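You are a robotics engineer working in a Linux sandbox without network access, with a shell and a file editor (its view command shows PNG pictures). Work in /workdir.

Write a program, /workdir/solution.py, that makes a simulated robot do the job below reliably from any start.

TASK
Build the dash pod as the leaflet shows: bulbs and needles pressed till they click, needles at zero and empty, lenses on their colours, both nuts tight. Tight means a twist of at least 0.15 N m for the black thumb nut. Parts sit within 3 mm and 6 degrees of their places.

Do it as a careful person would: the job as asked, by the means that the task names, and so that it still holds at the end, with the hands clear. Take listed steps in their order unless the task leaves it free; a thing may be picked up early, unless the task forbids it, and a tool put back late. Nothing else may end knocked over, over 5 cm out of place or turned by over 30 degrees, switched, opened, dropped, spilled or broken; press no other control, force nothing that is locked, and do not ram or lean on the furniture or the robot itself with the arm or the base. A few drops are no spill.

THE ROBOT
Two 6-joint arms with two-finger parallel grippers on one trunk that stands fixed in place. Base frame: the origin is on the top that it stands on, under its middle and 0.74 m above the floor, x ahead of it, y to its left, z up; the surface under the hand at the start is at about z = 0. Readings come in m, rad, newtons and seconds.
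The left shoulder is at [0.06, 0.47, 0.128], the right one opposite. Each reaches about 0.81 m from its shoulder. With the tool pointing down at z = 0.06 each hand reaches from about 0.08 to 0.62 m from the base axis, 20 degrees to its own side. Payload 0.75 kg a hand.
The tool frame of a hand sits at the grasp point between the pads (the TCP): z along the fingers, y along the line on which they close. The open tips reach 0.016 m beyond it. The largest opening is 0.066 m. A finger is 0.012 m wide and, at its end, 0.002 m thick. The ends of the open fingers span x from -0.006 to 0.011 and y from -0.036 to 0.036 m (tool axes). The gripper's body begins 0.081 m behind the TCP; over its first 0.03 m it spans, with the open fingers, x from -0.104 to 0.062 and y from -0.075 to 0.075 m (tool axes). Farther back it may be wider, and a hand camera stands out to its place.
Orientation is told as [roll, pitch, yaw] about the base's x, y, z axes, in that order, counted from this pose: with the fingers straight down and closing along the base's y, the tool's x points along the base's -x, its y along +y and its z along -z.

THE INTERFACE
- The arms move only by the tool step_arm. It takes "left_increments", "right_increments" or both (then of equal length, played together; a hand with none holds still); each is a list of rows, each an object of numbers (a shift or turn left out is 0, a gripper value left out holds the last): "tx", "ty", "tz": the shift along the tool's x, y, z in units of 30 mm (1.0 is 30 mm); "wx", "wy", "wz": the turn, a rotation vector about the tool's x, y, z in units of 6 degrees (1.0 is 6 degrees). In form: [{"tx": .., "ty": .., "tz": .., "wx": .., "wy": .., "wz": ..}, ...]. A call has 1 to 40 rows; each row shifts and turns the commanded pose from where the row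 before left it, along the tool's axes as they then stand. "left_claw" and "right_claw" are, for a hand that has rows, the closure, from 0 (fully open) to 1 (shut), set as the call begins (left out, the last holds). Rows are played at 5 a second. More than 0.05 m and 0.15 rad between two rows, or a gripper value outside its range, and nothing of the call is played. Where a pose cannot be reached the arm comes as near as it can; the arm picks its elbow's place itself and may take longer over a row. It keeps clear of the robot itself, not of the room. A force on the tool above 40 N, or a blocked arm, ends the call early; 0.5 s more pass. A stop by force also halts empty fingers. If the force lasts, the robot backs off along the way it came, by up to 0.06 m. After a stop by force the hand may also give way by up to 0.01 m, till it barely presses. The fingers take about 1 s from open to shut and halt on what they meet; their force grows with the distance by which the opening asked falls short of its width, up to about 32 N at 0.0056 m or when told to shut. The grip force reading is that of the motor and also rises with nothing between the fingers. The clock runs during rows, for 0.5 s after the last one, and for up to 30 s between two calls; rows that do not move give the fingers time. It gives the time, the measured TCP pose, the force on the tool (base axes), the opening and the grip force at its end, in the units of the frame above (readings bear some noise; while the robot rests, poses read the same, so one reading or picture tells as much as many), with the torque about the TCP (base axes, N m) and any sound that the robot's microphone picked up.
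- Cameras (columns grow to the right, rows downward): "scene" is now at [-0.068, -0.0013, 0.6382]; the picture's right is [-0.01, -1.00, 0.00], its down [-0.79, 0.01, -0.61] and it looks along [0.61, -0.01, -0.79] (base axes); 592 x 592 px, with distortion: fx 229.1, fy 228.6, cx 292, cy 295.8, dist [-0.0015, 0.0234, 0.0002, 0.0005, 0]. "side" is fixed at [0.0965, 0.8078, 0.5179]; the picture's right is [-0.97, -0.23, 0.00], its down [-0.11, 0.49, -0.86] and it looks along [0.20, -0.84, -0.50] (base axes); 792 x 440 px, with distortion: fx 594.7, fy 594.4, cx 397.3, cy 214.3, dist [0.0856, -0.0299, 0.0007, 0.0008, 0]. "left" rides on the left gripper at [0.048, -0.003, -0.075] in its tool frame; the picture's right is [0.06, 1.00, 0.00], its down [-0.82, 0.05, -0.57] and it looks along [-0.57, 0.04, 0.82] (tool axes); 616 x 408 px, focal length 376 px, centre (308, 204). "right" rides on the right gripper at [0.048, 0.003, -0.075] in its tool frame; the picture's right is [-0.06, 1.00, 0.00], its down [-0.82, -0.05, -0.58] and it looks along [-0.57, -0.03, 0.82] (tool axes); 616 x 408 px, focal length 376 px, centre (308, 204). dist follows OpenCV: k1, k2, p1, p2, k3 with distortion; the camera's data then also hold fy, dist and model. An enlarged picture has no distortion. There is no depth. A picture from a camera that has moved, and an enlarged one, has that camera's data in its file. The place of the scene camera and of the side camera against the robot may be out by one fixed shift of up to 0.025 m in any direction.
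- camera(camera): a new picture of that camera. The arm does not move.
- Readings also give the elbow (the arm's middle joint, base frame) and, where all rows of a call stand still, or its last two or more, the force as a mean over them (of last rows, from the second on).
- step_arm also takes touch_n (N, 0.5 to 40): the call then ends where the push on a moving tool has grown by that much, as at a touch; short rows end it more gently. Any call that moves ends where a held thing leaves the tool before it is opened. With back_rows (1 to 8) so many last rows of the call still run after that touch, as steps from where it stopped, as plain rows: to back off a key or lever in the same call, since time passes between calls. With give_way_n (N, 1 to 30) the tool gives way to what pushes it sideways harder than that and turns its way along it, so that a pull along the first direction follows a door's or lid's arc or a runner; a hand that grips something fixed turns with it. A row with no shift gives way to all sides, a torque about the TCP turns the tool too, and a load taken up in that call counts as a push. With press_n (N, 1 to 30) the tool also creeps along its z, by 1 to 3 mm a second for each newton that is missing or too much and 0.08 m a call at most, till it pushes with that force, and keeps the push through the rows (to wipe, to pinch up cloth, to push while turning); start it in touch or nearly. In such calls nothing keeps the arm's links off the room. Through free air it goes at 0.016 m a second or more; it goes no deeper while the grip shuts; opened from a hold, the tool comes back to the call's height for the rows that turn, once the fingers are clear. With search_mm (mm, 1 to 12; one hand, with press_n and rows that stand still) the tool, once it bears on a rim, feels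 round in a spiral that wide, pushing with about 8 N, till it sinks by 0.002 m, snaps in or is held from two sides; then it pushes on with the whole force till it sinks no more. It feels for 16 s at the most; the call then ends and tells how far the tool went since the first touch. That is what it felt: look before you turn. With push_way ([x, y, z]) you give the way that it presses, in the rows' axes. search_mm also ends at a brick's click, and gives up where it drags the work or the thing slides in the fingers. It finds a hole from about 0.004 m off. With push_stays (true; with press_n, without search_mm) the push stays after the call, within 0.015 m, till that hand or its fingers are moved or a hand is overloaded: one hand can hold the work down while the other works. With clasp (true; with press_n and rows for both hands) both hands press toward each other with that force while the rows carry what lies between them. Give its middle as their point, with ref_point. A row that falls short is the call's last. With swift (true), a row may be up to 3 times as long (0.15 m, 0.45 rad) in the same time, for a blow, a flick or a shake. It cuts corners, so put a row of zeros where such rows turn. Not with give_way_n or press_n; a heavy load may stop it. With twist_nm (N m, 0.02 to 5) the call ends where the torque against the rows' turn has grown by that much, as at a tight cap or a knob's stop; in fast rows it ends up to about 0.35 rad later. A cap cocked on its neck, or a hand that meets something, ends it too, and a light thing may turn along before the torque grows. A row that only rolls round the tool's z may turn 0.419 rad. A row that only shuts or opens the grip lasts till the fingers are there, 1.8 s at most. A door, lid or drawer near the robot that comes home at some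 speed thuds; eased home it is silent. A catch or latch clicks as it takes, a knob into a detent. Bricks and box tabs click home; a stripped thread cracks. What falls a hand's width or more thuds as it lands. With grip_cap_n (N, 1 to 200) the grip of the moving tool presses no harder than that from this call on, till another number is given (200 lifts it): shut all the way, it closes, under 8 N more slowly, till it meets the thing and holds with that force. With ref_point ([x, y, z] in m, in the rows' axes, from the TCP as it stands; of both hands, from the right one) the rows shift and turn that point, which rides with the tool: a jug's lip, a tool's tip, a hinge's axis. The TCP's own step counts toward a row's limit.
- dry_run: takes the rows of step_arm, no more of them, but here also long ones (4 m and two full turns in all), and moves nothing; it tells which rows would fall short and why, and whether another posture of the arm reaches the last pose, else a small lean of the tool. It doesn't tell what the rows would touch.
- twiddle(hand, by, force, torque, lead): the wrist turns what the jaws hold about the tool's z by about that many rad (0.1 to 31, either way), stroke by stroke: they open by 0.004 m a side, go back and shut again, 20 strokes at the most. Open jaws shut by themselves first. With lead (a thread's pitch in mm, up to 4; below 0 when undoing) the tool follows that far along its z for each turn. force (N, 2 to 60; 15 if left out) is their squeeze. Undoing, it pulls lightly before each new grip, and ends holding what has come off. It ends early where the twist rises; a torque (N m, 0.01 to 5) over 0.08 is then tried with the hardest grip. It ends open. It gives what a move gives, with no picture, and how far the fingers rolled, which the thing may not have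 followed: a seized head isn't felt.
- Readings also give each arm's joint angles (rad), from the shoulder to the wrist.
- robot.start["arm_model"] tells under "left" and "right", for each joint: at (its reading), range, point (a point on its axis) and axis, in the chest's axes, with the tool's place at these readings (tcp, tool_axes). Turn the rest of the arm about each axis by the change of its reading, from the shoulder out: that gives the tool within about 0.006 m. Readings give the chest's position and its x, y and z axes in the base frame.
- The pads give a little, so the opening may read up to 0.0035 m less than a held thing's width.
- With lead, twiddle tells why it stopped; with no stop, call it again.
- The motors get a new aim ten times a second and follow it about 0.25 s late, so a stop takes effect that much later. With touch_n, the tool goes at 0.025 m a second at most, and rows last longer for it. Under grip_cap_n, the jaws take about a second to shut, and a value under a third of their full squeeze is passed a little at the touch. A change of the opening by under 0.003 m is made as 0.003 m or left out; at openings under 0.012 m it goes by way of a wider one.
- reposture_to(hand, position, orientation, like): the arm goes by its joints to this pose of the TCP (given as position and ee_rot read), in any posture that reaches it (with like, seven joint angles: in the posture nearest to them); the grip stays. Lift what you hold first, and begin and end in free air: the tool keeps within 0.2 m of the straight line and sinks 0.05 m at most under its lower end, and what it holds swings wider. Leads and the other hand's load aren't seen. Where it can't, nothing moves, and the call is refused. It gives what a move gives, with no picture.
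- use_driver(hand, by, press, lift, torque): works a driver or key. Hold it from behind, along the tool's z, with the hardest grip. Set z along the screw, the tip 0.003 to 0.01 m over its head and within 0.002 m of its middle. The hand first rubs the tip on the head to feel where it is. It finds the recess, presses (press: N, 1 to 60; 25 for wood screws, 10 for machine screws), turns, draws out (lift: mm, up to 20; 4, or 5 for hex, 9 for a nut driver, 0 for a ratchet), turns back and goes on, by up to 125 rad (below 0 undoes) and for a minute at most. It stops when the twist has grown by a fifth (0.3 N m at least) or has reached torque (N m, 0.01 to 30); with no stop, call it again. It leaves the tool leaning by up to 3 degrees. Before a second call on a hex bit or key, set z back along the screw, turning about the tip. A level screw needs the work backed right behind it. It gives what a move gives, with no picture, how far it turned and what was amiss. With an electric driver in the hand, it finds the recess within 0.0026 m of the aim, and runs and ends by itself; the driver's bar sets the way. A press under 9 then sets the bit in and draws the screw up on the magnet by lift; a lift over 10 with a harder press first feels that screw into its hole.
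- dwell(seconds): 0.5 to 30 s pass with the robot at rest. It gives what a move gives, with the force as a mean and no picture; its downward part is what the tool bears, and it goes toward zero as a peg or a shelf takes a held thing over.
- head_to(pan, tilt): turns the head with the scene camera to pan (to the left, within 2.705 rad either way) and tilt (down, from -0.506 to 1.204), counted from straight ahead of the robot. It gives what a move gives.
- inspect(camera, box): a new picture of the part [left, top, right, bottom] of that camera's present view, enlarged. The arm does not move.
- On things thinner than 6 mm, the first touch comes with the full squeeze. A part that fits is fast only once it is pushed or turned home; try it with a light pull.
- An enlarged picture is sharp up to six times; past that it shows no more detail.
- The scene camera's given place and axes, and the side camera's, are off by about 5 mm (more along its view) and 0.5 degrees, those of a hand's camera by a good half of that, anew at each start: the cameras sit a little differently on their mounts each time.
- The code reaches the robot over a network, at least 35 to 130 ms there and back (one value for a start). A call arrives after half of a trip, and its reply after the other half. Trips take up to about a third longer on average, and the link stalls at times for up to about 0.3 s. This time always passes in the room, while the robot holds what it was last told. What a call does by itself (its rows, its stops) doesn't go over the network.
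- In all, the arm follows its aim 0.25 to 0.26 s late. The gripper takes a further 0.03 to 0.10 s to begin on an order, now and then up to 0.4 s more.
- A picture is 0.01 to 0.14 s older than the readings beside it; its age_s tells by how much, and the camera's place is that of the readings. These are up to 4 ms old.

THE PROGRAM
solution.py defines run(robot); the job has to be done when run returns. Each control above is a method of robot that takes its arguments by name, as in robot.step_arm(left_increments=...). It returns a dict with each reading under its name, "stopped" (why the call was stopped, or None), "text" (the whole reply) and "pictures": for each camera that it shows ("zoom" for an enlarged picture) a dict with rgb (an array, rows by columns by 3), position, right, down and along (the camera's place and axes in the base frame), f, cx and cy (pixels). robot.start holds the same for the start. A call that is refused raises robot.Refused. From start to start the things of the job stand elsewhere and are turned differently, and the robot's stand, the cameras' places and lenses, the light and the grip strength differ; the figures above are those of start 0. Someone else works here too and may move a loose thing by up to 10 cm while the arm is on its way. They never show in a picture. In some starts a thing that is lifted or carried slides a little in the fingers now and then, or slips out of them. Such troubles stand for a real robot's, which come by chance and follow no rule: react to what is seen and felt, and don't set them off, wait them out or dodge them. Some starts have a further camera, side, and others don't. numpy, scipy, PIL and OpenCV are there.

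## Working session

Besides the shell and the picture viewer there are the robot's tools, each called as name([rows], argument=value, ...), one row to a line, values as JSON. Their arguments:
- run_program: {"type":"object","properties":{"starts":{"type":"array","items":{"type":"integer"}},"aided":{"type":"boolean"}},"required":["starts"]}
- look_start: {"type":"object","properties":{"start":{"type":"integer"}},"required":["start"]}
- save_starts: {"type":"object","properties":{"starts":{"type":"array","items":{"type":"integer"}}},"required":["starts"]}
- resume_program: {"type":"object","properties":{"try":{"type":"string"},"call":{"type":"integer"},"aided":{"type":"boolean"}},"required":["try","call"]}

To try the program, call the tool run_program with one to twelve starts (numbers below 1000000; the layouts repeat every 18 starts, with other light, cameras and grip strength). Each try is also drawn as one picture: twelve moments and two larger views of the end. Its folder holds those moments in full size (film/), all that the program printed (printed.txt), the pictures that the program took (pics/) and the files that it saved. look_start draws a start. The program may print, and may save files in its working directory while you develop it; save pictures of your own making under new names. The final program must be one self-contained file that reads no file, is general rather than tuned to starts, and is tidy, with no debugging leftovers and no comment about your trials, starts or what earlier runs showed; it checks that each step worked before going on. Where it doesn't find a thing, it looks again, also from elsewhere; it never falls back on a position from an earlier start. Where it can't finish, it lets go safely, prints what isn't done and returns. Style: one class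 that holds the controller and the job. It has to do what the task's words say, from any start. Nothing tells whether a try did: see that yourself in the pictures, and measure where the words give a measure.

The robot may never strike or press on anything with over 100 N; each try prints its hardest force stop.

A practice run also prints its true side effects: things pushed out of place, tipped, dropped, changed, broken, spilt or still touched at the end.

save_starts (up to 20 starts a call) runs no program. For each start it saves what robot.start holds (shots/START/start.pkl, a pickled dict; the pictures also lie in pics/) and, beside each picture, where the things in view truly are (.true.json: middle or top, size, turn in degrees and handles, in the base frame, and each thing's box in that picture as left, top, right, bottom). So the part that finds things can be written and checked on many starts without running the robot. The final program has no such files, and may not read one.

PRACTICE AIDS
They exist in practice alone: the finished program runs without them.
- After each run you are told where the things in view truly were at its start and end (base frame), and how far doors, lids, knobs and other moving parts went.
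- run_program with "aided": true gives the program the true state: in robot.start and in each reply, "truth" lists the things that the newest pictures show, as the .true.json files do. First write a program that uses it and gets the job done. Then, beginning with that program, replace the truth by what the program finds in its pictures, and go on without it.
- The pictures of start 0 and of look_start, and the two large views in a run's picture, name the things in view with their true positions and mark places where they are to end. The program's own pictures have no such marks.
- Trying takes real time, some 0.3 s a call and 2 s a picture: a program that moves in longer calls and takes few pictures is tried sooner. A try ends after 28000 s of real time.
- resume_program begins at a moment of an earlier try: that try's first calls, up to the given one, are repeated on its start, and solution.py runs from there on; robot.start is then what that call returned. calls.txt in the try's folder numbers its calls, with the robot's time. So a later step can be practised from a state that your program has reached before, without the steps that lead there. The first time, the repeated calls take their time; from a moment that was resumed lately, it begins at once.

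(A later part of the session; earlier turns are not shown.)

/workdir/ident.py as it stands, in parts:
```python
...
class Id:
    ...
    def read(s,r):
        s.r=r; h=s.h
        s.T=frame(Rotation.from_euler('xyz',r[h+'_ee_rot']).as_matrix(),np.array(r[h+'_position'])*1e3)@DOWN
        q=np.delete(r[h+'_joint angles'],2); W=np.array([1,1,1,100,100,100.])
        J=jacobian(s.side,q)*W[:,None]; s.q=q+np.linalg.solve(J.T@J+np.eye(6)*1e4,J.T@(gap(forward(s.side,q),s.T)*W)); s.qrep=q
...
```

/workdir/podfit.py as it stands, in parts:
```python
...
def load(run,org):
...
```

run_program(starts=[170,172,173,174,175,176,177,178,180,181,182,183], aided=false)

```text
start 170: the program ran to its end; ended at 1455 s after 923 calls; force stops 0; side effects: none; picture: runs/055_start170/film.png
truly, at the start (base frame, m): green lamp lens middle [0.334, 0.289, 0.027], turned 158.0 degrees; blue lamp lens middle [0.315, 0.2, 0.027], turned -90.0 degrees; red lamp lens middle [0.33, 0.405, 0.015], turned 127.0 degrees; orange lamp lens middle [0.315, 0.252, 0.027], turned -90.0 degrees; speedometer middle [0.446, 0.212, 0.027], turned 149.0 degrees; fuel gauge middle [0.427, 0.378, 0.027], turned 178.0 degrees; dash pod cover middle [0.411, -0.198, 0.034], turned -90.0 degrees; dash bulb middle [0.242, 0.381, 0.018], turned 22.0 degrees; dash bulb middle [0.25, 0.305, 0.025], turned -90.0 degrees; dash bulb middle [0.224, 0.268, 0.018], turned 13.0 degrees; dash bulb middle [0.25, 0.225, 0.025], turned -90.0 degrees; dash bulb middle [0.213, 0.174, 0.018], turned 4.0 degrees; long needle middle [0.249, -0.124, 0.017], turned -90.0 degrees; short needle middle [0.255, -0.181, 0.017], turned -90.0 degrees; black thumb nut middle [0.216, -0.289, 0.019], turned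 162.0 degrees; black thumb nut middle [0.318, -0.282, 0.019], turned 174.0 degrees
truly, at the end (base frame, m): green lamp lens middle [0.322, 0.091, 0.041], turned -172.0 degrees; blue lamp lens middle [0.322, 0.057, 0.041], turned -62.0 degrees; red lamp lens middle [0.322, 0.023, 0.041], turned -130.0 degrees; orange lamp lens middle [0.322, -0.011, 0.041], turned -6.0 degrees; speedometer middle [0.375, 0.069, 0.041], turned -90.0 degrees; fuel gauge middle [0.381, -0.013, 0.041], turned -90.0 degrees; dash pod cover middle [0.359, 0.04, 0.06], turned -90.0 degrees; dash bulb middle [0.322, 0.023, 0.039], turned -180.0 degrees; dash bulb middle [0.355, 0.023, 0.039], turned 33.0 degrees; dash bulb middle [0.322, 0.091, 0.039], turned 165.0 degrees; dash bulb middle [0.322, -0.011, 0.039], turned 99.0 degrees; dash bulb middle [0.322, 0.057, 0.039], turned 180.0 degrees; long needle middle [0.369, 0.072, 0.055], turned -90.0 degrees; short needle middle [0.381, -0.006, 0.055], turned -90.0 degrees; black thumb nut middle [0.375, -0.056, 0.072], turned 57.0 degrees; black thumb nut middle [0.375, 0.136, 0.072], turned -140.0 degrees
The dash pod is built.

start 172: the program ran to its end; ended at 1761 s after 1077 calls; force stops 0; side effects: none; picture: runs/055_start172/film.png
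truly, at the start (base frame, m): green lamp lens middle [0.326, 0.24, 0.027], turned -112.0 degrees; blue lamp lens middle [0.315, 0.15, 0.027], turned -90.0 degrees; red lamp lens middle [0.38, 0.332, 0.027], turned 27.0 degrees; orange lamp lens middle [0.315, 0.202, 0.027], turned -90.0 degrees; speedometer middle [0.43, 0.166, 0.027], turned 51.0 degrees; fuel gauge middle [0.508, 0.283, 0.021], turned -131.0 degrees; dash pod cover middle [0.411, -0.248, 0.034], turned -90.0 degrees; dash bulb middle [0.196, 0.322, 0.006], turned 24.0 degrees; dash bulb middle [0.272, 0.269, 0.018], turned 1.0 degrees; dash bulb middle [0.273, 0.211, 0.018], turned -23.0 degrees; dash bulb middle [0.218, 0.176, 0.018], turned 77.0 degrees; dash bulb middle [0.225, 0.125, 0.018], turned 6.0 degrees; long needle middle [0.186, -0.208, 0.005], turned 97.0 degrees; short needle middle [0.266, -0.195, 0.017], turned 41.0 degrees; black thumb nut middle [0.242, -0.357, 0.019], turned -1.0 degrees; black thumb nut middle [0.295, -0.33, 0.019], turned -48.0 degrees
truly, at the end (base frame, m): green lamp lens middle [0.322, 0.041, 0.041], turned -31.0 degrees; blue lamp lens middle [0.322, 0.007, 0.041], turned 2.0 degrees; red lamp lens middle [0.322, -0.027, 0.041], turned 165.0 degrees; orange lamp lens middle [0.322, -0.062, 0.041], turned 30.0 degrees; speedometer middle [0.375, 0.019, 0.041], turned -90.0 degrees; fuel gauge middle [0.381, -0.063, 0.041], turned -90.0 degrees; dash pod cover middle [0.36, -0.01, 0.06], turned -90.0 degrees; dash bulb middle [0.322, -0.027, 0.039], turned -166.0 degrees; dash bulb middle [0.322, 0.007, 0.039], turned -164.0 degrees; dash bulb middle [0.323, 0.041, 0.039], turned 164.0 degrees; dash bulb middle [0.322, -0.061, 0.039], turned -166.0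 degrees; dash bulb middle [0.355, -0.027, 0.039], turned 151.0 degrees; long needle middle [0.369, 0.022, 0.055], turned -90.0 degrees; short needle middle [0.381, -0.056, 0.055], turned -90.0 degrees; black thumb nut middle [0.375, -0.106, 0.072], turned -142.0 degrees; black thumb nut middle [0.376, 0.086, 0.072], turned -67.0 degrees
Trouble: the fuel gauge has slid in the hand
Trouble: the long needle is not in the hand
The dash pod is built.

start 173: the program ran to its end; ended at 1577 s after 1018 calls; force stops 0; side effects: none; picture: runs/055_start173/film.png
truly, at the start (base frame, m): green lamp lens middle [0.32, 0.392, 0.027], turned -47.0 degrees; blue lamp lens middle [0.315, 0.25, 0.027], turned -90.0 degrees; red lamp lens middle [0.291, 0.467, 0.01], turned 0.0 degrees; orange lamp lens middle [0.357, 0.339, 0.027], turned -175.0 degrees; speedometer middle [0.381, 0.263, 0.027], turned -22.0 degrees; fuel gauge middle [0.505, 0.405, 0.021], turned -93.0 degrees; dash pod cover middle [0.411, -0.148, 0.034], turned -90.0 degrees; dash bulb middle [0.245, 0.433, 0.018], turned -37.0 degrees; dash bulb middle [0.276, 0.377, 0.018], turned -45.0 degrees; dash bulb middle [0.165, 0.35, 0.006], turned 146.0 degrees; dash bulb middle [0.273, 0.311, 0.018], turned 40.0 degrees; dash bulb middle [0.227, 0.277, 0.018], turned 23.0 degrees; long needle middle [0.216, -0.067, 0.017], turned -26.0 degrees; short needle middle [0.277, -0.147, 0.017], turned -162.0 degrees; black thumb nut middle [0.212, -0.184, 0.019], turned -150.0 degrees; black thumb nut middle [0.312, -0.233, 0.019], turned 136.0 degrees
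truly, at the end (base frame, m): green lamp lens middle [0.322, 0.141, 0.041], turned 9.0 degrees; blue lamp lens middle [0.322, 0.107, 0.041], turned -19.0 degrees; red lamp lens middle [0.322, 0.072, 0.041], turned -150.0 degrees; orange lamp lens middle [0.322, 0.039, 0.041], turned -23.0 degrees; speedometer middle [0.376, 0.119, 0.041], turned -89.0 degrees; fuel gauge middle [0.382, 0.037, 0.041], turned -90.0 degrees; dash pod cover middle [0.36, 0.089, 0.06], turned -90.0 degrees; dash bulb middle [0.322, 0.039, 0.039], turned 28.0 degrees; dash bulb middle [0.322, 0.073, 0.039], turned -165.0 degrees; dash bulb middle [0.355, 0.073, 0.039], turned 106.0 degrees; dash bulb middle [0.322, 0.141, 0.039], turned -164.0 degrees; dash bulb middle [0.322, 0.107, 0.039], turned -15.0 degrees; long needle middle [0.37, 0.121, 0.055], turned -89.0 degrees; short needle middle [0.381, 0.044, 0.055], turned -89.0 degrees; black thumb nut middle [0.375, -0.006, 0.072], turned -101.0 degrees; black thumb nut middle [0.375, 0.186, 0.072], turned 62.0 degrees
Trouble: the right arm was stopped: stopped in row 7 (right hand): the held thing left the tool; the commanded pose is now the measured one
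Trouble: the nut is not where it was
The dash pod is built.

start 174: the program ran to its end; ended at 1581 s after 976 calls; force stops 0; side effects: none; picture: runs/055_start174/film.png
truly, at the start (base frame, m): green lamp lens middle [0.287, 0.283, 0.027], turned 34.0 degrees; blue lamp lens middle [0.265, 0.15, 0.027], turned -90.0 degrees; red lamp lens middle [0.326, 0.338, 0.027], turned 118.0 degrees; orange lamp lens middle [0.253, 0.224, 0.027], turned -163.0 degrees; speedometer middle [0.345, 0.2, 0.027], turned -108.0 degrees; fuel gauge middle [0.433, 0.355, 0.022], turned 72.0 degrees; dash pod cover middle [0.347, -0.27, 0.034], turned 90.0 degrees; dash bulb middle [0.212, 0.348, 0.006], turned -177.0 degrees; dash bulb middle [0.2, 0.255, 0.025], turned -90.0 degrees; dash bulb middle [0.172, 0.192, 0.018], turned 33.0 degrees; dash bulb middle [0.2, 0.175, 0.025], turned -90.0 degrees; dash bulb middle [0.228, 0.145, 0.018], turned 75.0 degrees; long needle middle [0.14, -0.074, 0.005], turned 21.0 degrees; short needle middle [0.207, -0.147, 0.017], turned 99.0 degrees; black thumb nut middle [0.2, -0.285, 0.019], turned -90.0 degrees; black thumb nut middle [0.255, -0.305, 0.019], turned -90.0 degrees
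truly, at the end (base frame, m): green lamp lens middle [0.273, 0.04, 0.041], turned 93.0 degrees; blue lamp lens middle [0.272, 0.006, 0.041], turned 97.0 degrees; red lamp lens middle [0.273, -0.028, 0.041], turned 159.0 degrees; orange lamp lens middle [0.272, -0.062, 0.041], turned -23.0 degrees; speedometer middle [0.325, 0.019, 0.041], turned -90.0 degrees; fuel gauge middle [0.331, -0.064, 0.041], turned -90.0 degrees; dash pod cover middle [0.31, -0.011, 0.06], turned -90.0 degrees; dash bulb middle [0.305, -0.028, 0.039], turned -153.0 degrees; dash bulb middle [0.272, 0.006, 0.039], turned -165.0 degrees; dash bulb middle [0.272, -0.062, 0.039], turned -177.0 degrees; dash bulb middle [0.272, -0.028, 0.039], turned -166.0 degrees; long needle middle [0.319, 0.022, 0.055], turned -89.0 degrees; short needle middle [0.331, -0.056, 0.055], turned -91.0 degrees; black thumb nut middle [0.325, -0.107, 0.072], turned -19.0 degrees; black thumb nut middle [0.325, 0.085, 0.072], turned -118.0 degrees
Trouble: the bulb is not where it was
The dash pod is built.

start 175: the program ran to its end; ended at 1685 s after 1020 calls; force stops 0; side effects: none; picture: runs/055_start175/film.png
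truly, at the start (base frame, m): green lamp lens middle [0.302, 0.217, 0.027], turned -67.0 degrees; blue lamp lens middle [0.315, 0.1, 0.027], turned -90.0 degrees; red lamp lens middle [0.315, 0.256, 0.027], turned -90.0 degrees; orange lamp lens middle [0.315, 0.152, 0.027], turned -90.0 degrees; speedometer middle [0.433, 0.114, 0.027], turned -81.0 degrees; fuel gauge middle [0.385, 0.263, 0.027], turned 145.0 degrees; dash pod cover middle [0.493, -0.369, 0.031], turned 9.0 degrees; dash bulb middle [0.278, 0.261, 0.018], turned 9.0 degrees; dash bulb middle [0.25, 0.205, 0.025], turned -90.0 degrees; dash bulb middle [0.25, 0.165, 0.025], turned -90.0 degrees; dash bulb middle [0.2, 0.107, 0.009], turned 152.0 degrees; dash bulb middle [0.193, 0.086, 0.006], turned 150.0 degrees; long needle middle [0.193, -0.189, 0.005], turned -7.0 degrees; short needle middle [0.285, -0.252, 0.017], turned 111.0 degrees; black thumb nut middle [0.192, -0.326, 0.012], turned 96.0 degrees; black thumb nut middle [0.323, -0.446, 0.007], turned 3.0 degrees
truly, at the end (base frame, m): green lamp lens middle [0.323, -0.009, 0.041], turned 38.0 degrees; blue lamp lens middle [0.323, -0.043, 0.041], turned -161.0 degrees; red lamp lens middle [0.323, -0.077, 0.041], turned -5.0 degrees; orange lamp lens middle [0.322, -0.111, 0.041], turned 11.0 degrees; speedometer middle [0.376, -0.031, 0.041], turned -90.0 degrees; fuel gauge middle [0.381, -0.113, 0.041], turned -89.0 degrees; dash pod cover middle [0.36, -0.06, 0.06], turned -90.0 degrees; dash bulb middle [0.323, -0.009, 0.039], turned 35.0 degrees; dash bulb middle [0.355, -0.077, 0.039], turned 15.0 degrees; dash bulb middle [0.322, -0.111, 0.039], turned 17.0 degrees; dash bulb middle [0.323, -0.043, 0.039], turned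 -129.0 degrees; dash bulb middle [0.322, -0.077, 0.039], turned 77.0 degrees; long needle middle [0.37, -0.028, 0.055], turned -91.0 degrees; short needle middle [0.381, -0.106, 0.055], turned -90.0 degrees; black thumb nut middle [0.376, 0.036, 0.072], turned -9.0 degrees; black thumb nut middle [0.375, -0.156, 0.072], turned 3.0 degrees
The dash pod is built.

start 176: the program ran to its end; ended at 1549 s after 963 calls; force stops 0; side effects: none; picture: runs/055_start176/film.png
truly, at the start (base frame, m): green lamp lens middle [0.354, 0.287, 0.027], turned 98.0 degrees; blue lamp lens middle [0.315, 0.15, 0.027], turned -90.0 degrees; red lamp lens middle [0.394, 0.306, 0.027], turned -157.0 degrees; orange lamp lens middle [0.304, 0.211, 0.027], turned 138.0 degrees; speedometer middle [0.395, 0.186, 0.027], turned 20.0 degrees; fuel gauge middle [0.45, 0.295, 0.027], turned 80.0 degrees; dash pod cover middle [0.411, -0.248, 0.034], turned -90.0 degrees; dash bulb middle [0.217, 0.36, 0.006], turned 65.0 degrees; dash bulb middle [0.25, 0.255, 0.025], turned -90.0 degrees; dash bulb middle [0.25, 0.215, 0.025], turned -90.0 degrees; dash bulb middle [0.25, 0.175, 0.025], turned -90.0 degrees; dash bulb middle [0.217, 0.091, 0.018], turned -2.0 degrees; long needle middle [0.249, -0.174, 0.017], turned -90.0 degrees; short needle middle [0.278, -0.217, 0.017], turned 131.0 degrees; black thumb nut middle [0.214, -0.283, 0.019], turned -83.0 degrees; black thumb nut middle [0.326, -0.35, 0.019], turned -153.0 degrees
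truly, at the end (base frame, m): green lamp lens middle [0.322, 0.04, 0.041], turned 118.0 degrees; blue lamp lens middle [0.322, 0.006, 0.041], turned -5.0 degrees; red lamp lens middle [0.322, -0.028, 0.041], turned -17.0 degrees; orange lamp lens middle [0.322, -0.062, 0.041], turned -76.0 degrees; speedometer middle [0.374, 0.018, 0.041], turned -91.0 degrees; fuel gauge middle [0.381, -0.064, 0.041], turned -90.0 degrees; dash pod cover middle [0.36, -0.011, 0.06], turned -90.0 degrees; dash bulb middle [0.322, 0.04, 0.039], turned 44.0 degrees; dash bulb middle [0.322, -0.028, 0.039], turned -98.0 degrees; dash bulb middle [0.322, -0.062, 0.039], turned -179.0 degrees; dash bulb middle [0.355, -0.028, 0.039], turned -10.0 degrees; dash bulb middle [0.322, 0.006, 0.039], turned 173.0 degrees; long needle middle [0.369, 0.021, 0.055], turned -90.0 degrees; short needle middle [0.381, -0.057, 0.055], turned -90.0 degrees; black thumb nut middle [0.375, -0.107, 0.072], turned 132.0 degrees; black thumb nut middle [0.375, 0.085, 0.072], turned 65.0 degrees
Trouble: the nut is not where it was
The dash pod is built.

start 177: the program ran to its end; ended at 1395 s after 902 calls; force stops 0; side effects: none; picture: runs/055_start177/film.png
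truly, at the start (base frame, m): green lamp lens middle [0.357, 0.332, 0.027], turned -41.0 degrees; blue lamp lens middle [0.265, 0.2, 0.027], turned -90.0 degrees; red lamp lens middle [0.317, 0.356, 0.027], turned 179.0 degrees; orange lamp lens middle [0.265, 0.252, 0.027], turned -90.0 degrees; speedometer middle [0.36, 0.233, 0.027], turned -90.0 degrees; fuel gauge middle [0.428, 0.404, 0.022], turned -79.0 degrees; dash pod cover middle [0.361, -0.198, 0.034], turned -90.0 degrees; dash bulb middle [0.211, 0.368, 0.018], turned 57.0 degrees; dash bulb middle [0.2, 0.305, 0.025], turned -90.0 degrees; dash bulb middle [0.2, 0.265, 0.025], turned -90.0 degrees; dash bulb middle [0.175, 0.228, 0.018], turned 74.0 degrees; dash bulb middle [0.192, 0.139, 0.018], turned -77.0 degrees; long needle middle [0.206, -0.109, 0.017], turned 22.0 degrees; short needle middle [0.205, -0.181, 0.017], turned -90.0 degrees; black thumb nut middle [0.167, -0.256, 0.019], turned -29.0 degrees; black thumb nut middle [0.255, -0.218, 0.019], turned 32.0 degrees
truly, at the end (base frame, m): green lamp lens middle [0.272, 0.09, 0.041], turned -23.0 degrees; blue lamp lens middle [0.272, 0.056, 0.041], turned -43.0 degrees; red lamp lens middle [0.272, 0.022, 0.041], turned -149.0 degrees; orange lamp lens middle [0.272, -0.012, 0.041], turned 91.0 degrees; speedometer middle [0.325, 0.067, 0.041], turned -90.0 degrees; fuel gauge middle [0.33, -0.014, 0.041], turned -90.0 degrees; dash pod cover middle [0.31, 0.039, 0.06], turned -90.0 degrees; dash bulb middle [0.272, 0.09, 0.039], turned 105.0 degrees; dash bulb middle [0.305, 0.022, 0.039], turned -39.0 degrees; dash bulb middle [0.272, -0.012, 0.039], turned 20.0 degrees; dash bulb middle [0.272, 0.056, 0.039], turned 12.0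 degrees; dash bulb middle [0.272, 0.022, 0.039], turned -165.0 degrees; long needle middle [0.319, 0.07, 0.055], turned -90.0 degrees; short needle middle [0.33, -0.007, 0.055], turned -90.0 degrees; black thumb nut middle [0.324, -0.057, 0.072], turned -146.0 degrees; black thumb nut middle [0.325, 0.135, 0.072], turned 146.0 degrees
The dash pod is built.

start 178: the program ran to its end; ended at 1724 s after 1026 calls; force stops 0; side effects: none; picture: runs/055_start178/film.png
truly, at the start (base frame, m): green lamp lens middle [0.294, 0.193, 0.027], turned -132.0 degrees; blue lamp lens middle [0.303, 0.116, 0.027], turned 20.0 degrees; red lamp lens middle [0.349, 0.289, 0.027], turned 32.0 degrees; orange lamp lens middle [0.315, 0.152, 0.027], turned -90.0 degrees; speedometer middle [0.41, 0.133, 0.027], turned -90.0 degrees; fuel gauge middle [0.37, 0.234, 0.027], turned 163.0 degrees; dash pod cover middle [0.411, -0.298, 0.034], turned -90.0 degrees; dash bulb middle [0.236, 0.309, 0.006], turned 82.0 degrees; dash bulb middle [0.25, 0.205, 0.025], turned -90.0 degrees; dash bulb middle [0.226, 0.134, 0.018], turned -42.0 degrees; dash bulb middle [0.25, 0.125, 0.025], turned -90.0 degrees; dash bulb middle [0.25, 0.085, 0.025], turned -90.0 degrees; long needle middle [0.249, -0.21, 0.017], turned 60.0 degrees; short needle middle [0.244, -0.296, 0.017], turned -140.0 degrees; black thumb nut middle [0.241, -0.38, 0.019], turned 34.0 degrees; black thumb nut middle [0.319, -0.403, 0.019], turned 50.0 degrees
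truly, at the end (base frame, m): green lamp lens middle [0.322, -0.01, 0.041], turned 28.0 degrees; blue lamp lens middle [0.322, -0.044, 0.041], turned 128.0 degrees; red lamp lens middle [0.322, -0.078, 0.041], turned 105.0 degrees; orange lamp lens middle [0.323, -0.112, 0.041], turned 15.0 degrees; speedometer middle [0.375, -0.031, 0.041], turned -90.0 degrees; fuel gauge middle [0.381, -0.113, 0.041], turned -88.0 degrees; dash pod cover middle [0.361, -0.061, 0.06], turned -90.0 degrees; dash bulb middle [0.322, -0.043, 0.039], turned -164.0 degrees; dash bulb middle [0.322, -0.077, 0.039], turned 64.0 degrees; dash bulb middle [0.322, -0.009, 0.039], turned 163.0 degrees; dash bulb middle [0.355, -0.077, 0.039], turned 169.0 degrees; dash bulb middle [0.322, -0.111, 0.039], turned -178.0 degrees; long needle middle [0.369, -0.028, 0.055], turned -90.0 degrees; short needle middle [0.381, -0.106, 0.055], turned -89.0 degrees; black thumb nut middle [0.375, -0.156, 0.072], turned -52.0 degrees; black thumb nut middle [0.375, 0.036, 0.072], turned -95.0 degrees
Trouble: the right arm cannot reach its goal
The dash pod is built.

start 180: the program ran to its end; ended at 1622 s after 933 calls; force stops 0; side effects: none; picture: runs/055_start180/film.png
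truly, at the start (base frame, m): green lamp lens middle [0.337, 0.254, 0.027], turned -94.0 degrees; blue lamp lens middle [0.315, 0.15, 0.027], turned -90.0 degrees; red lamp lens middle [0.383, 0.328, 0.027], turned 93.0 degrees; orange lamp lens middle [0.315, 0.202, 0.027], turned -90.0 degrees; speedometer middle [0.41, 0.183, 0.027], turned -90.0 degrees; fuel gauge middle [0.457, 0.352, 0.023], turned -56.0 degrees; dash pod cover middle [0.411, -0.248, 0.034], turned -90.0 degrees; dash bulb middle [0.275, 0.292, 0.018], turned 176.0 degrees; dash bulb middle [0.196, 0.265, 0.012], turned 180.0 degrees; dash bulb middle [0.25, 0.215, 0.025], turned -90.0 degrees; dash bulb middle [0.223, 0.147, 0.018], turned 2.0 degrees; dash bulb middle [0.216, 0.093, 0.018], turned 51.0 degrees; long needle middle [0.236, -0.131, 0.017], turned 52.0 degrees; short needle middle [0.255, -0.231, 0.017], turned -90.0 degrees; black thumb nut middle [0.25, -0.285, 0.019], turned -90.0 degrees; black thumb nut middle [0.301, -0.282, 0.019], turned 84.0 degrees
truly, at the end (base frame, m): green lamp lens middle [0.323, 0.041, 0.041], turned -48.0 degrees; blue lamp lens middle [0.323, 0.007, 0.041], turned -18.0 degrees; red lamp lens middle [0.323, -0.027, 0.041], turned 151.0 degrees; orange lamp lens middle [0.323, -0.061, 0.041], turned 64.0 degrees; speedometer middle [0.376, 0.019, 0.041], turned -90.0 degrees; fuel gauge middle [0.382, -0.063, 0.041], turned -90.0 degrees; dash pod cover middle [0.361, -0.009, 0.06], turned -90.0 degrees; dash bulb middle [0.356, -0.027, 0.039], turned 164.0 degrees; dash bulb middle [0.323, 0.041, 0.039], turned 164.0 degrees; dash bulb middle [0.323, -0.061, 0.039], turned -172.0 degrees; dash bulb middle [0.323, 0.007, 0.039], turned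 167.0 degrees; dash bulb middle [0.323, -0.027, 0.039], turned -176.0 degrees; long needle middle [0.37, 0.022, 0.055], turned -89.0 degrees; short needle middle [0.382, -0.056, 0.055], turned -90.0 degrees; black thumb nut middle [0.376, -0.106, 0.072], turned -168.0 degrees; black thumb nut middle [0.376, 0.086, 0.072], turned -119.0 degrees
The dash pod is built.

start 181: the program ran to its end; ended at 1874 s after 1108 calls; force stops 0; side effects: none; picture: runs/055_start181/film.png
truly, at the start (base frame, m): green lamp lens middle [0.326, 0.201, 0.027], turned -123.0 degrees; blue lamp lens middle [0.315, 0.1, 0.027], turned -90.0 degrees; red lamp lens middle [0.328, 0.308, 0.015], turned -135.0 degrees; orange lamp lens middle [0.315, 0.152, 0.027], turned -90.0 degrees; speedometer middle [0.44, 0.111, 0.027], turned -140.0 degrees; fuel gauge middle [0.404, 0.311, 0.021], turned -109.0 degrees; dash pod cover middle [0.411, -0.298, 0.034], turned -90.0 degrees; dash bulb middle [0.19, 0.235, 0.006], turned 162.0 degrees; dash bulb middle [0.224, 0.219, 0.018], turned -82.0 degrees; dash bulb middle [0.22, 0.155, 0.018], turned 167.0 degrees; dash bulb middle [0.194, 0.12, 0.006], turned 147.0 degrees; dash bulb middle [0.235, 0.066, 0.018], turned -105.0 degrees; long needle middle [0.217, -0.179, 0.017], turned 140.0 degrees; short needle middle [0.251, -0.283, 0.017], turned -177.0 degrees; black thumb nut middle [0.251, -0.397, 0.019], turned 119.0 degrees; black thumb nut middle [0.326, -0.4, 0.019], turned -128.0 degrees
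truly, at the end (base frame, m): green lamp lens middle [0.323, -0.009, 0.041], turned 10.0 degrees; blue lamp lens middle [0.322, -0.043, 0.041], turned 118.0 degrees; red lamp lens middle [0.322, -0.077, 0.041], turned -29.0 degrees; orange lamp lens middle [0.322, -0.111, 0.041], turned 10.0 degrees; speedometer middle [0.375, -0.032, 0.041], turned -90.0 degrees; fuel gauge middle [0.381, -0.114, 0.041], turned -89.0 degrees; dash pod cover middle [0.36, -0.061, 0.06], turned -90.0 degrees; dash bulb middle [0.322, -0.111, 0.039], turned 133.0 degrees; dash bulb middle [0.322, -0.077, 0.039], turned 15.0 degrees; dash bulb middle [0.355, -0.078, 0.039], turned -92.0 degrees; dash bulb middle [0.323, -0.009, 0.039], turned 33.0 degrees; dash bulb middle [0.322, -0.043, 0.039], turned 147.0 degrees; long needle middle [0.369, -0.029, 0.055], turned -90.0 degrees; short needle middle [0.381, -0.107, 0.055], turned -90.0 degrees; black thumb nut middle [0.375, -0.157, 0.072], turned -30.0 degrees; black thumb nut middle [0.376, 0.035, 0.072], turned -104.0 degrees
Trouble: the bulb has not gone into its seat
Trouble: the bulb sits askew in the hand
Trouble: the nut is not where it was
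The dash pod is built.

start 182: the program ran to its end; ended at 1741 s after 1077 calls; force stops 0; side effects: none; picture: runs/055_start182/film.png
truly, at the start (base frame, m): green lamp lens middle [0.361, 0.221, 0.027], turned 21.0 degrees; blue lamp lens middle [0.295, 0.082, 0.027], turned -2.0 degrees; red lamp lens middle [0.29, 0.251, 0.027], turned -5.0 degrees; orange lamp lens middle [0.33, 0.178, 0.027], turned -50.0 degrees; speedometer middle [0.426, 0.112, 0.027], turned 89.0 degrees; fuel gauge middle [0.446, 0.194, 0.027], turned -134.0 degrees; dash pod cover middle [0.411, -0.298, 0.034], turned -90.0 degrees; dash bulb middle [0.246, 0.277, 0.018], turned 8.0 degrees; dash bulb middle [0.229, 0.205, 0.018], turned 13.0 degrees; dash bulb middle [0.213, 0.13, 0.018], turned 27.0 degrees; dash bulb middle [0.145, 0.2, 0.006], turned -34.0 degrees; dash bulb middle [0.236, 0.043, 0.018], turned 123.0 degrees; long needle middle [0.211, -0.144, 0.017], turned -142.0 degrees; short needle middle [0.26, -0.225, 0.017], turned -48.0 degrees; black thumb nut middle [0.228, -0.321, 0.019], turned 35.0 degrees; black thumb nut middle [0.321, -0.301, 0.019], turned -50.0 degrees
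truly, at the end (base frame, m): green lamp lens middle [0.322, -0.009, 0.041], turned 117.0 degrees; blue lamp lens middle [0.322, -0.043, 0.041], turned -83.0 degrees; red lamp lens middle [0.323, -0.077, 0.041], turned 108.0 degrees; orange lamp lens middle [0.323, -0.111, 0.041], turned 64.0 degrees; speedometer middle [0.375, -0.031, 0.041], turned -90.0 degrees; fuel gauge middle [0.381, -0.113, 0.041], turned -89.0 degrees; dash pod cover middle [0.36, -0.06, 0.06], turned -90.0 degrees; dash bulb middle [0.322, -0.043, 0.039], turned 133.0 degrees; dash bulb middle [0.322, -0.009, 0.039], turned -180.0 degrees; dash bulb middle [0.355, -0.077, 0.039], turned 151.0 degrees; dash bulb middle [0.322, -0.111, 0.039], turned 45.0 degrees; dash bulb middle [0.322, -0.077, 0.039], turned -178.0 degrees; long needle middle [0.37, -0.028, 0.055], turned -91.0 degrees; short needle middle [0.381, -0.105, 0.055], turned -89.0 degrees; black thumb nut middle [0.375, -0.156, 0.072], turned 93.0 degrees; black thumb nut middle [0.375, 0.036, 0.072], turned 98.0 degrees
Trouble: something is in the way of the left hand
Trouble: the long needle has slid in the hand
The dash pod is built.

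start 183: the program ran to its end; ended at 1663 s after 995 calls; force stops 0; side effects: none; picture: runs/055_start183/film.png
truly, at the start (base frame, m): green lamp lens middle [0.345, 0.353, 0.027], turned -5.0 degrees; blue lamp lens middle [0.311, 0.24, 0.027], turned 27.0 degrees; red lamp lens middle [0.307, 0.466, 0.01], turned 2.0 degrees; orange lamp lens middle [0.315, 0.302, 0.027], turned -90.0 degrees; speedometer middle [0.41, 0.283, 0.027], turned -90.0 degrees; fuel gauge middle [0.403, 0.436, 0.027], turned -60.0 degrees; dash pod cover middle [0.447, -0.243, 0.031], turned 4.0 degrees; dash bulb middle [0.256, 0.428, 0.018], turned -86.0 degrees; dash bulb middle [0.201, 0.314, 0.006], turned -154.0 degrees; dash bulb middle [0.215, 0.265, 0.018], turned 45.0 degrees; dash bulb middle [0.25, 0.275, 0.025], turned -90.0 degrees; dash bulb middle [0.224, 0.207, 0.018], turned -23.0 degrees; long needle middle [0.171, 0.017, 0.005], turned -56.0 degrees; short needle middle [0.255, -0.069, 0.017], turned -150.0 degrees; black thumb nut middle [0.255, -0.205, 0.019], turned 11.0 degrees; black thumb nut middle [0.309, -0.183, 0.019], turned -175.0 degrees
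truly, at the end (base frame, m): green lamp lens middle [0.322, 0.141, 0.041], turned -125.0 degrees; blue lamp lens middle [0.322, 0.107, 0.041], turned 85.0 degrees; red lamp lens middle [0.322, 0.072, 0.041], turned 120.0 degrees; orange lamp lens middle [0.322, 0.039, 0.041], turned 43.0 degrees; speedometer middle [0.375, 0.118, 0.041], turned -90.0 degrees; fuel gauge middle [0.381, 0.037, 0.041], turned -90.0 degrees; dash pod cover middle [0.36, 0.089, 0.06], turned -90.0 degrees; dash bulb middle [0.322, 0.106, 0.039], turned -166.0 degrees; dash bulb middle [0.322, 0.14, 0.039], turned 103.0 degrees; dash bulb middle [0.322, 0.072, 0.039], turned 164.0 degrees; dash bulb middle [0.322, 0.038, 0.039], turned 73.0 degrees; dash bulb middle [0.355, 0.072, 0.039], turned 76.0 degrees; long needle middle [0.37, 0.121, 0.055], turned -90.0 degrees; short needle middle [0.381, 0.044, 0.055], turned -90.0 degrees; black thumb nut middle [0.375, -0.007, 0.072], turned -84.0 degrees; black thumb nut middle [0.375, 0.185, 0.072], turned 3.0 degrees
Trouble: the long needle is not where it was
The dash pod is built.
```

View /workdir/runs/055_start174/film.png

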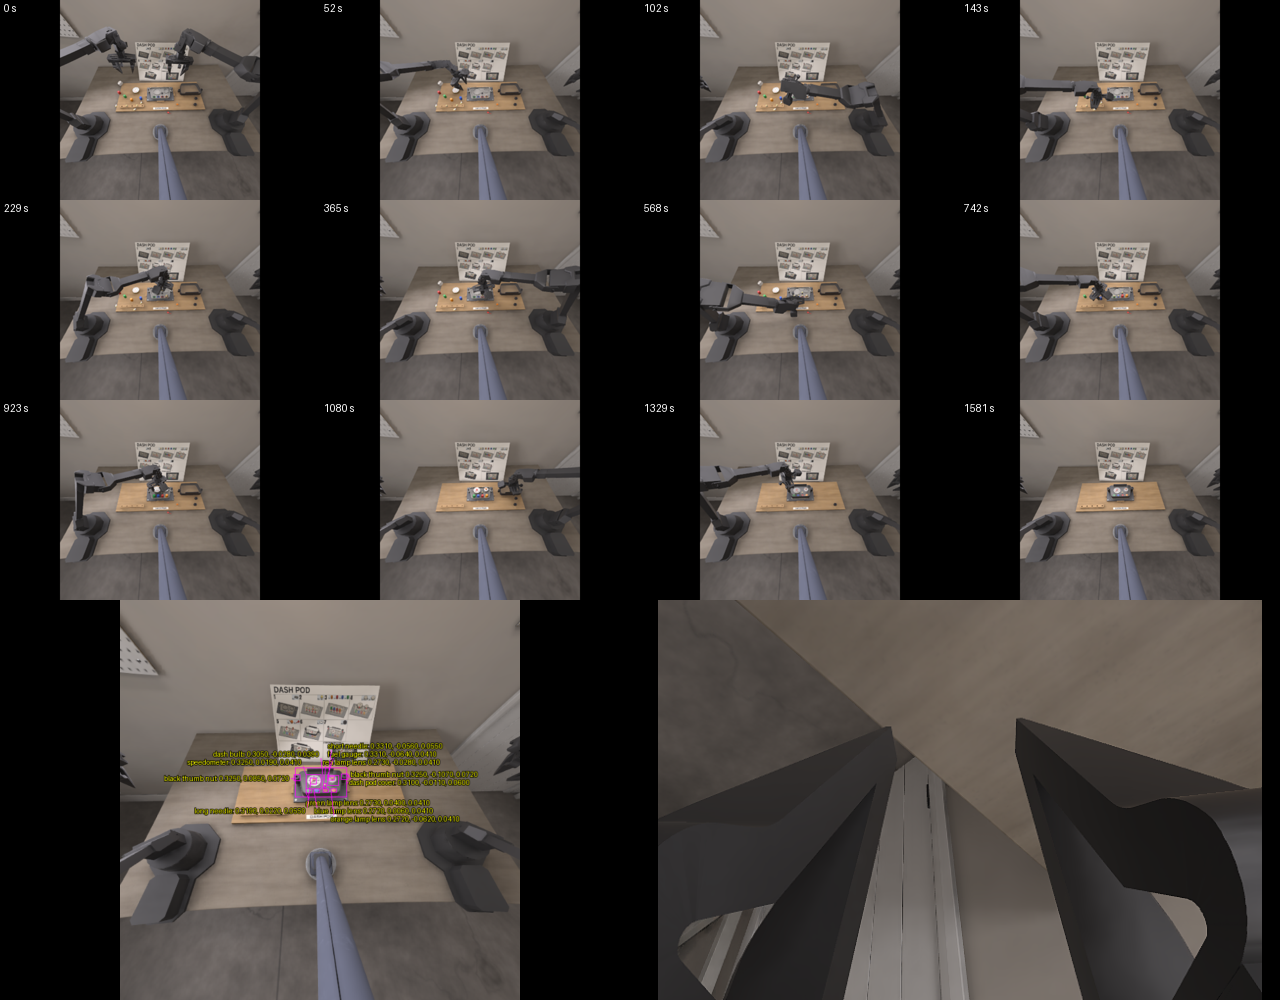

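```bash
cd /workdir; ls runs/055_start174 runs/055_start174/film; ls runs/055_start174/pics | wc -l; tail -25 runs/055_start174/calls.txt | cut -c1-250; grep -c -i "snap" runs/055_start*/calls.txt
```

```text
runs/055_start174:
calls.txt
film
film.png
pics
printed.txt
solution.py

runs/055_start174/film:
00_0s.png
01_52s.png
02_102s.png
03_143s.png
04_229s.png
05_365s.png
06_568s.png
07_742s.png
08_923s.png
09_1080s.png
10_1329s.png
11_1581s.png
680
952 1556.0 s step_arm
953 1557.0 s step_arm
954 1557.8 s step_arm
955 1558.6 s step_arm
956 1559.4 s step_arm
957 1560.2 s step_arm
958 1561.0 s step_arm
959 1561.7 s step_arm
960 1562.6 s step_arm
961 1563.5 s step_arm
962 1564.3 s step_arm
963 1565.1 s step_arm
964 1566.0 s step_arm
965 1566.8 s step_arm
966 1567.6 s step_arm
967 1568.3 s step_arm
968 1569.1 s step_arm
969 1569.9 s step_arm
970 1571.1 s step_arm
971 1572.7 s step_arm
972 1575.0 s step_arm
973 1575.2 s camera
974 1580.0 s step_arm
975 1580.1 s inspect
976 1580.7 s inspect
runs/055_start170/calls.txt:0
runs/055_start172/calls.txt:0
runs/055_start173/calls.txt:0
runs/055_start174/calls.txt:0
runs/055_start175/calls.txt:0
runs/055_start176/calls.txt:0
runs/055_start177/calls.txt:0
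runs/055_start178/calls.txt:0
runs/055_start180/calls.txt:0
runs/055_start181/calls.txt:0
runs/055_start182/calls.txt:0
runs/055_start183/calls.txt:0
```

```bash
cd /workdir && ls runs/055_start174/pics | grep -v json | grep zoom | awk 'NR%12==0' | tr '\n' ' '; echo; python - <<'EOF'
import glob,cv2,json,numpy as np
fs=sorted(f for f in glob.glob('/workdir/runs/055_start174/pics/*zoom*') if not f.endswith('json'))
print(len(fs)); print(open(fs[0].rsplit('.',1)[0]+'.json').read()[:600])
EOF
```

```text
019_zoom.png 110_zoom.png 189_zoom.png 269_zoom.png 339_zoom.png 361_zoom.png 435_zoom.png 491_zoom.png 539_zoom.png 591_zoom.png 639_zoom.png 693_zoom.png 743_zoom.png 916_zoom.png 
170
{"position": [-0.0821, -0.0033, 0.6243], "right": [-0.0421, -0.9991, 0.0], "down": [-0.8806, 0.0371, -0.4725], "along": [0.4721, -0.0199, -0.8813], "f": 683.9, "cx": 313.4, "cy": 345.1, "age_s": 0.095}
```

```bash
cd /workdir && python - <<'EOF'
import glob,cv2,json,numpy as np
fs=sorted(f for f in glob.glob('/workdir/runs/055_start174/pics/*zoom.png'))
out=[]
for f in fs:
    n=int(f.split('/')[-1][:3])
    if not (400<=n<=520 or n>=975): continue
    c=json.load(open(f[:-4]+'.json')); d=np.array([0.295,-0.01,0.04])-c['position']
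    u=c['cx']+c['f']*d@c['right']/(d@c['along']); v=c['cy']+c['f']*d@c['down']/(d@c['along'])
    im=cv2.imread(f); h=c['f']*0.115/np.linalg.norm(d)
    if h*0.8<u<im.shape[1]-h*0.8 and h*.5<v<im.shape[0]-h*.5:
        s=200/h; t=cv2.warpAffine(im,np.array([[s,0,200-s*u],[0,s,130-s*v]]),(400,260),flags=cv2.INTER_CUBIC); cv2.putText(t,str(n),(3,16),0,.6,(0,0,255),2); out.append(t)
print(len(out))
out=out[:11]+out[-1:]
while len(out)%3: out.append(0*out[0])
cv2.imwrite('/workdir/tmp/c174.png',np.vstack([np.hstack(out[i:i+3]) for i in range(0,len(out),3)]))
EOF
```

```text
12
```

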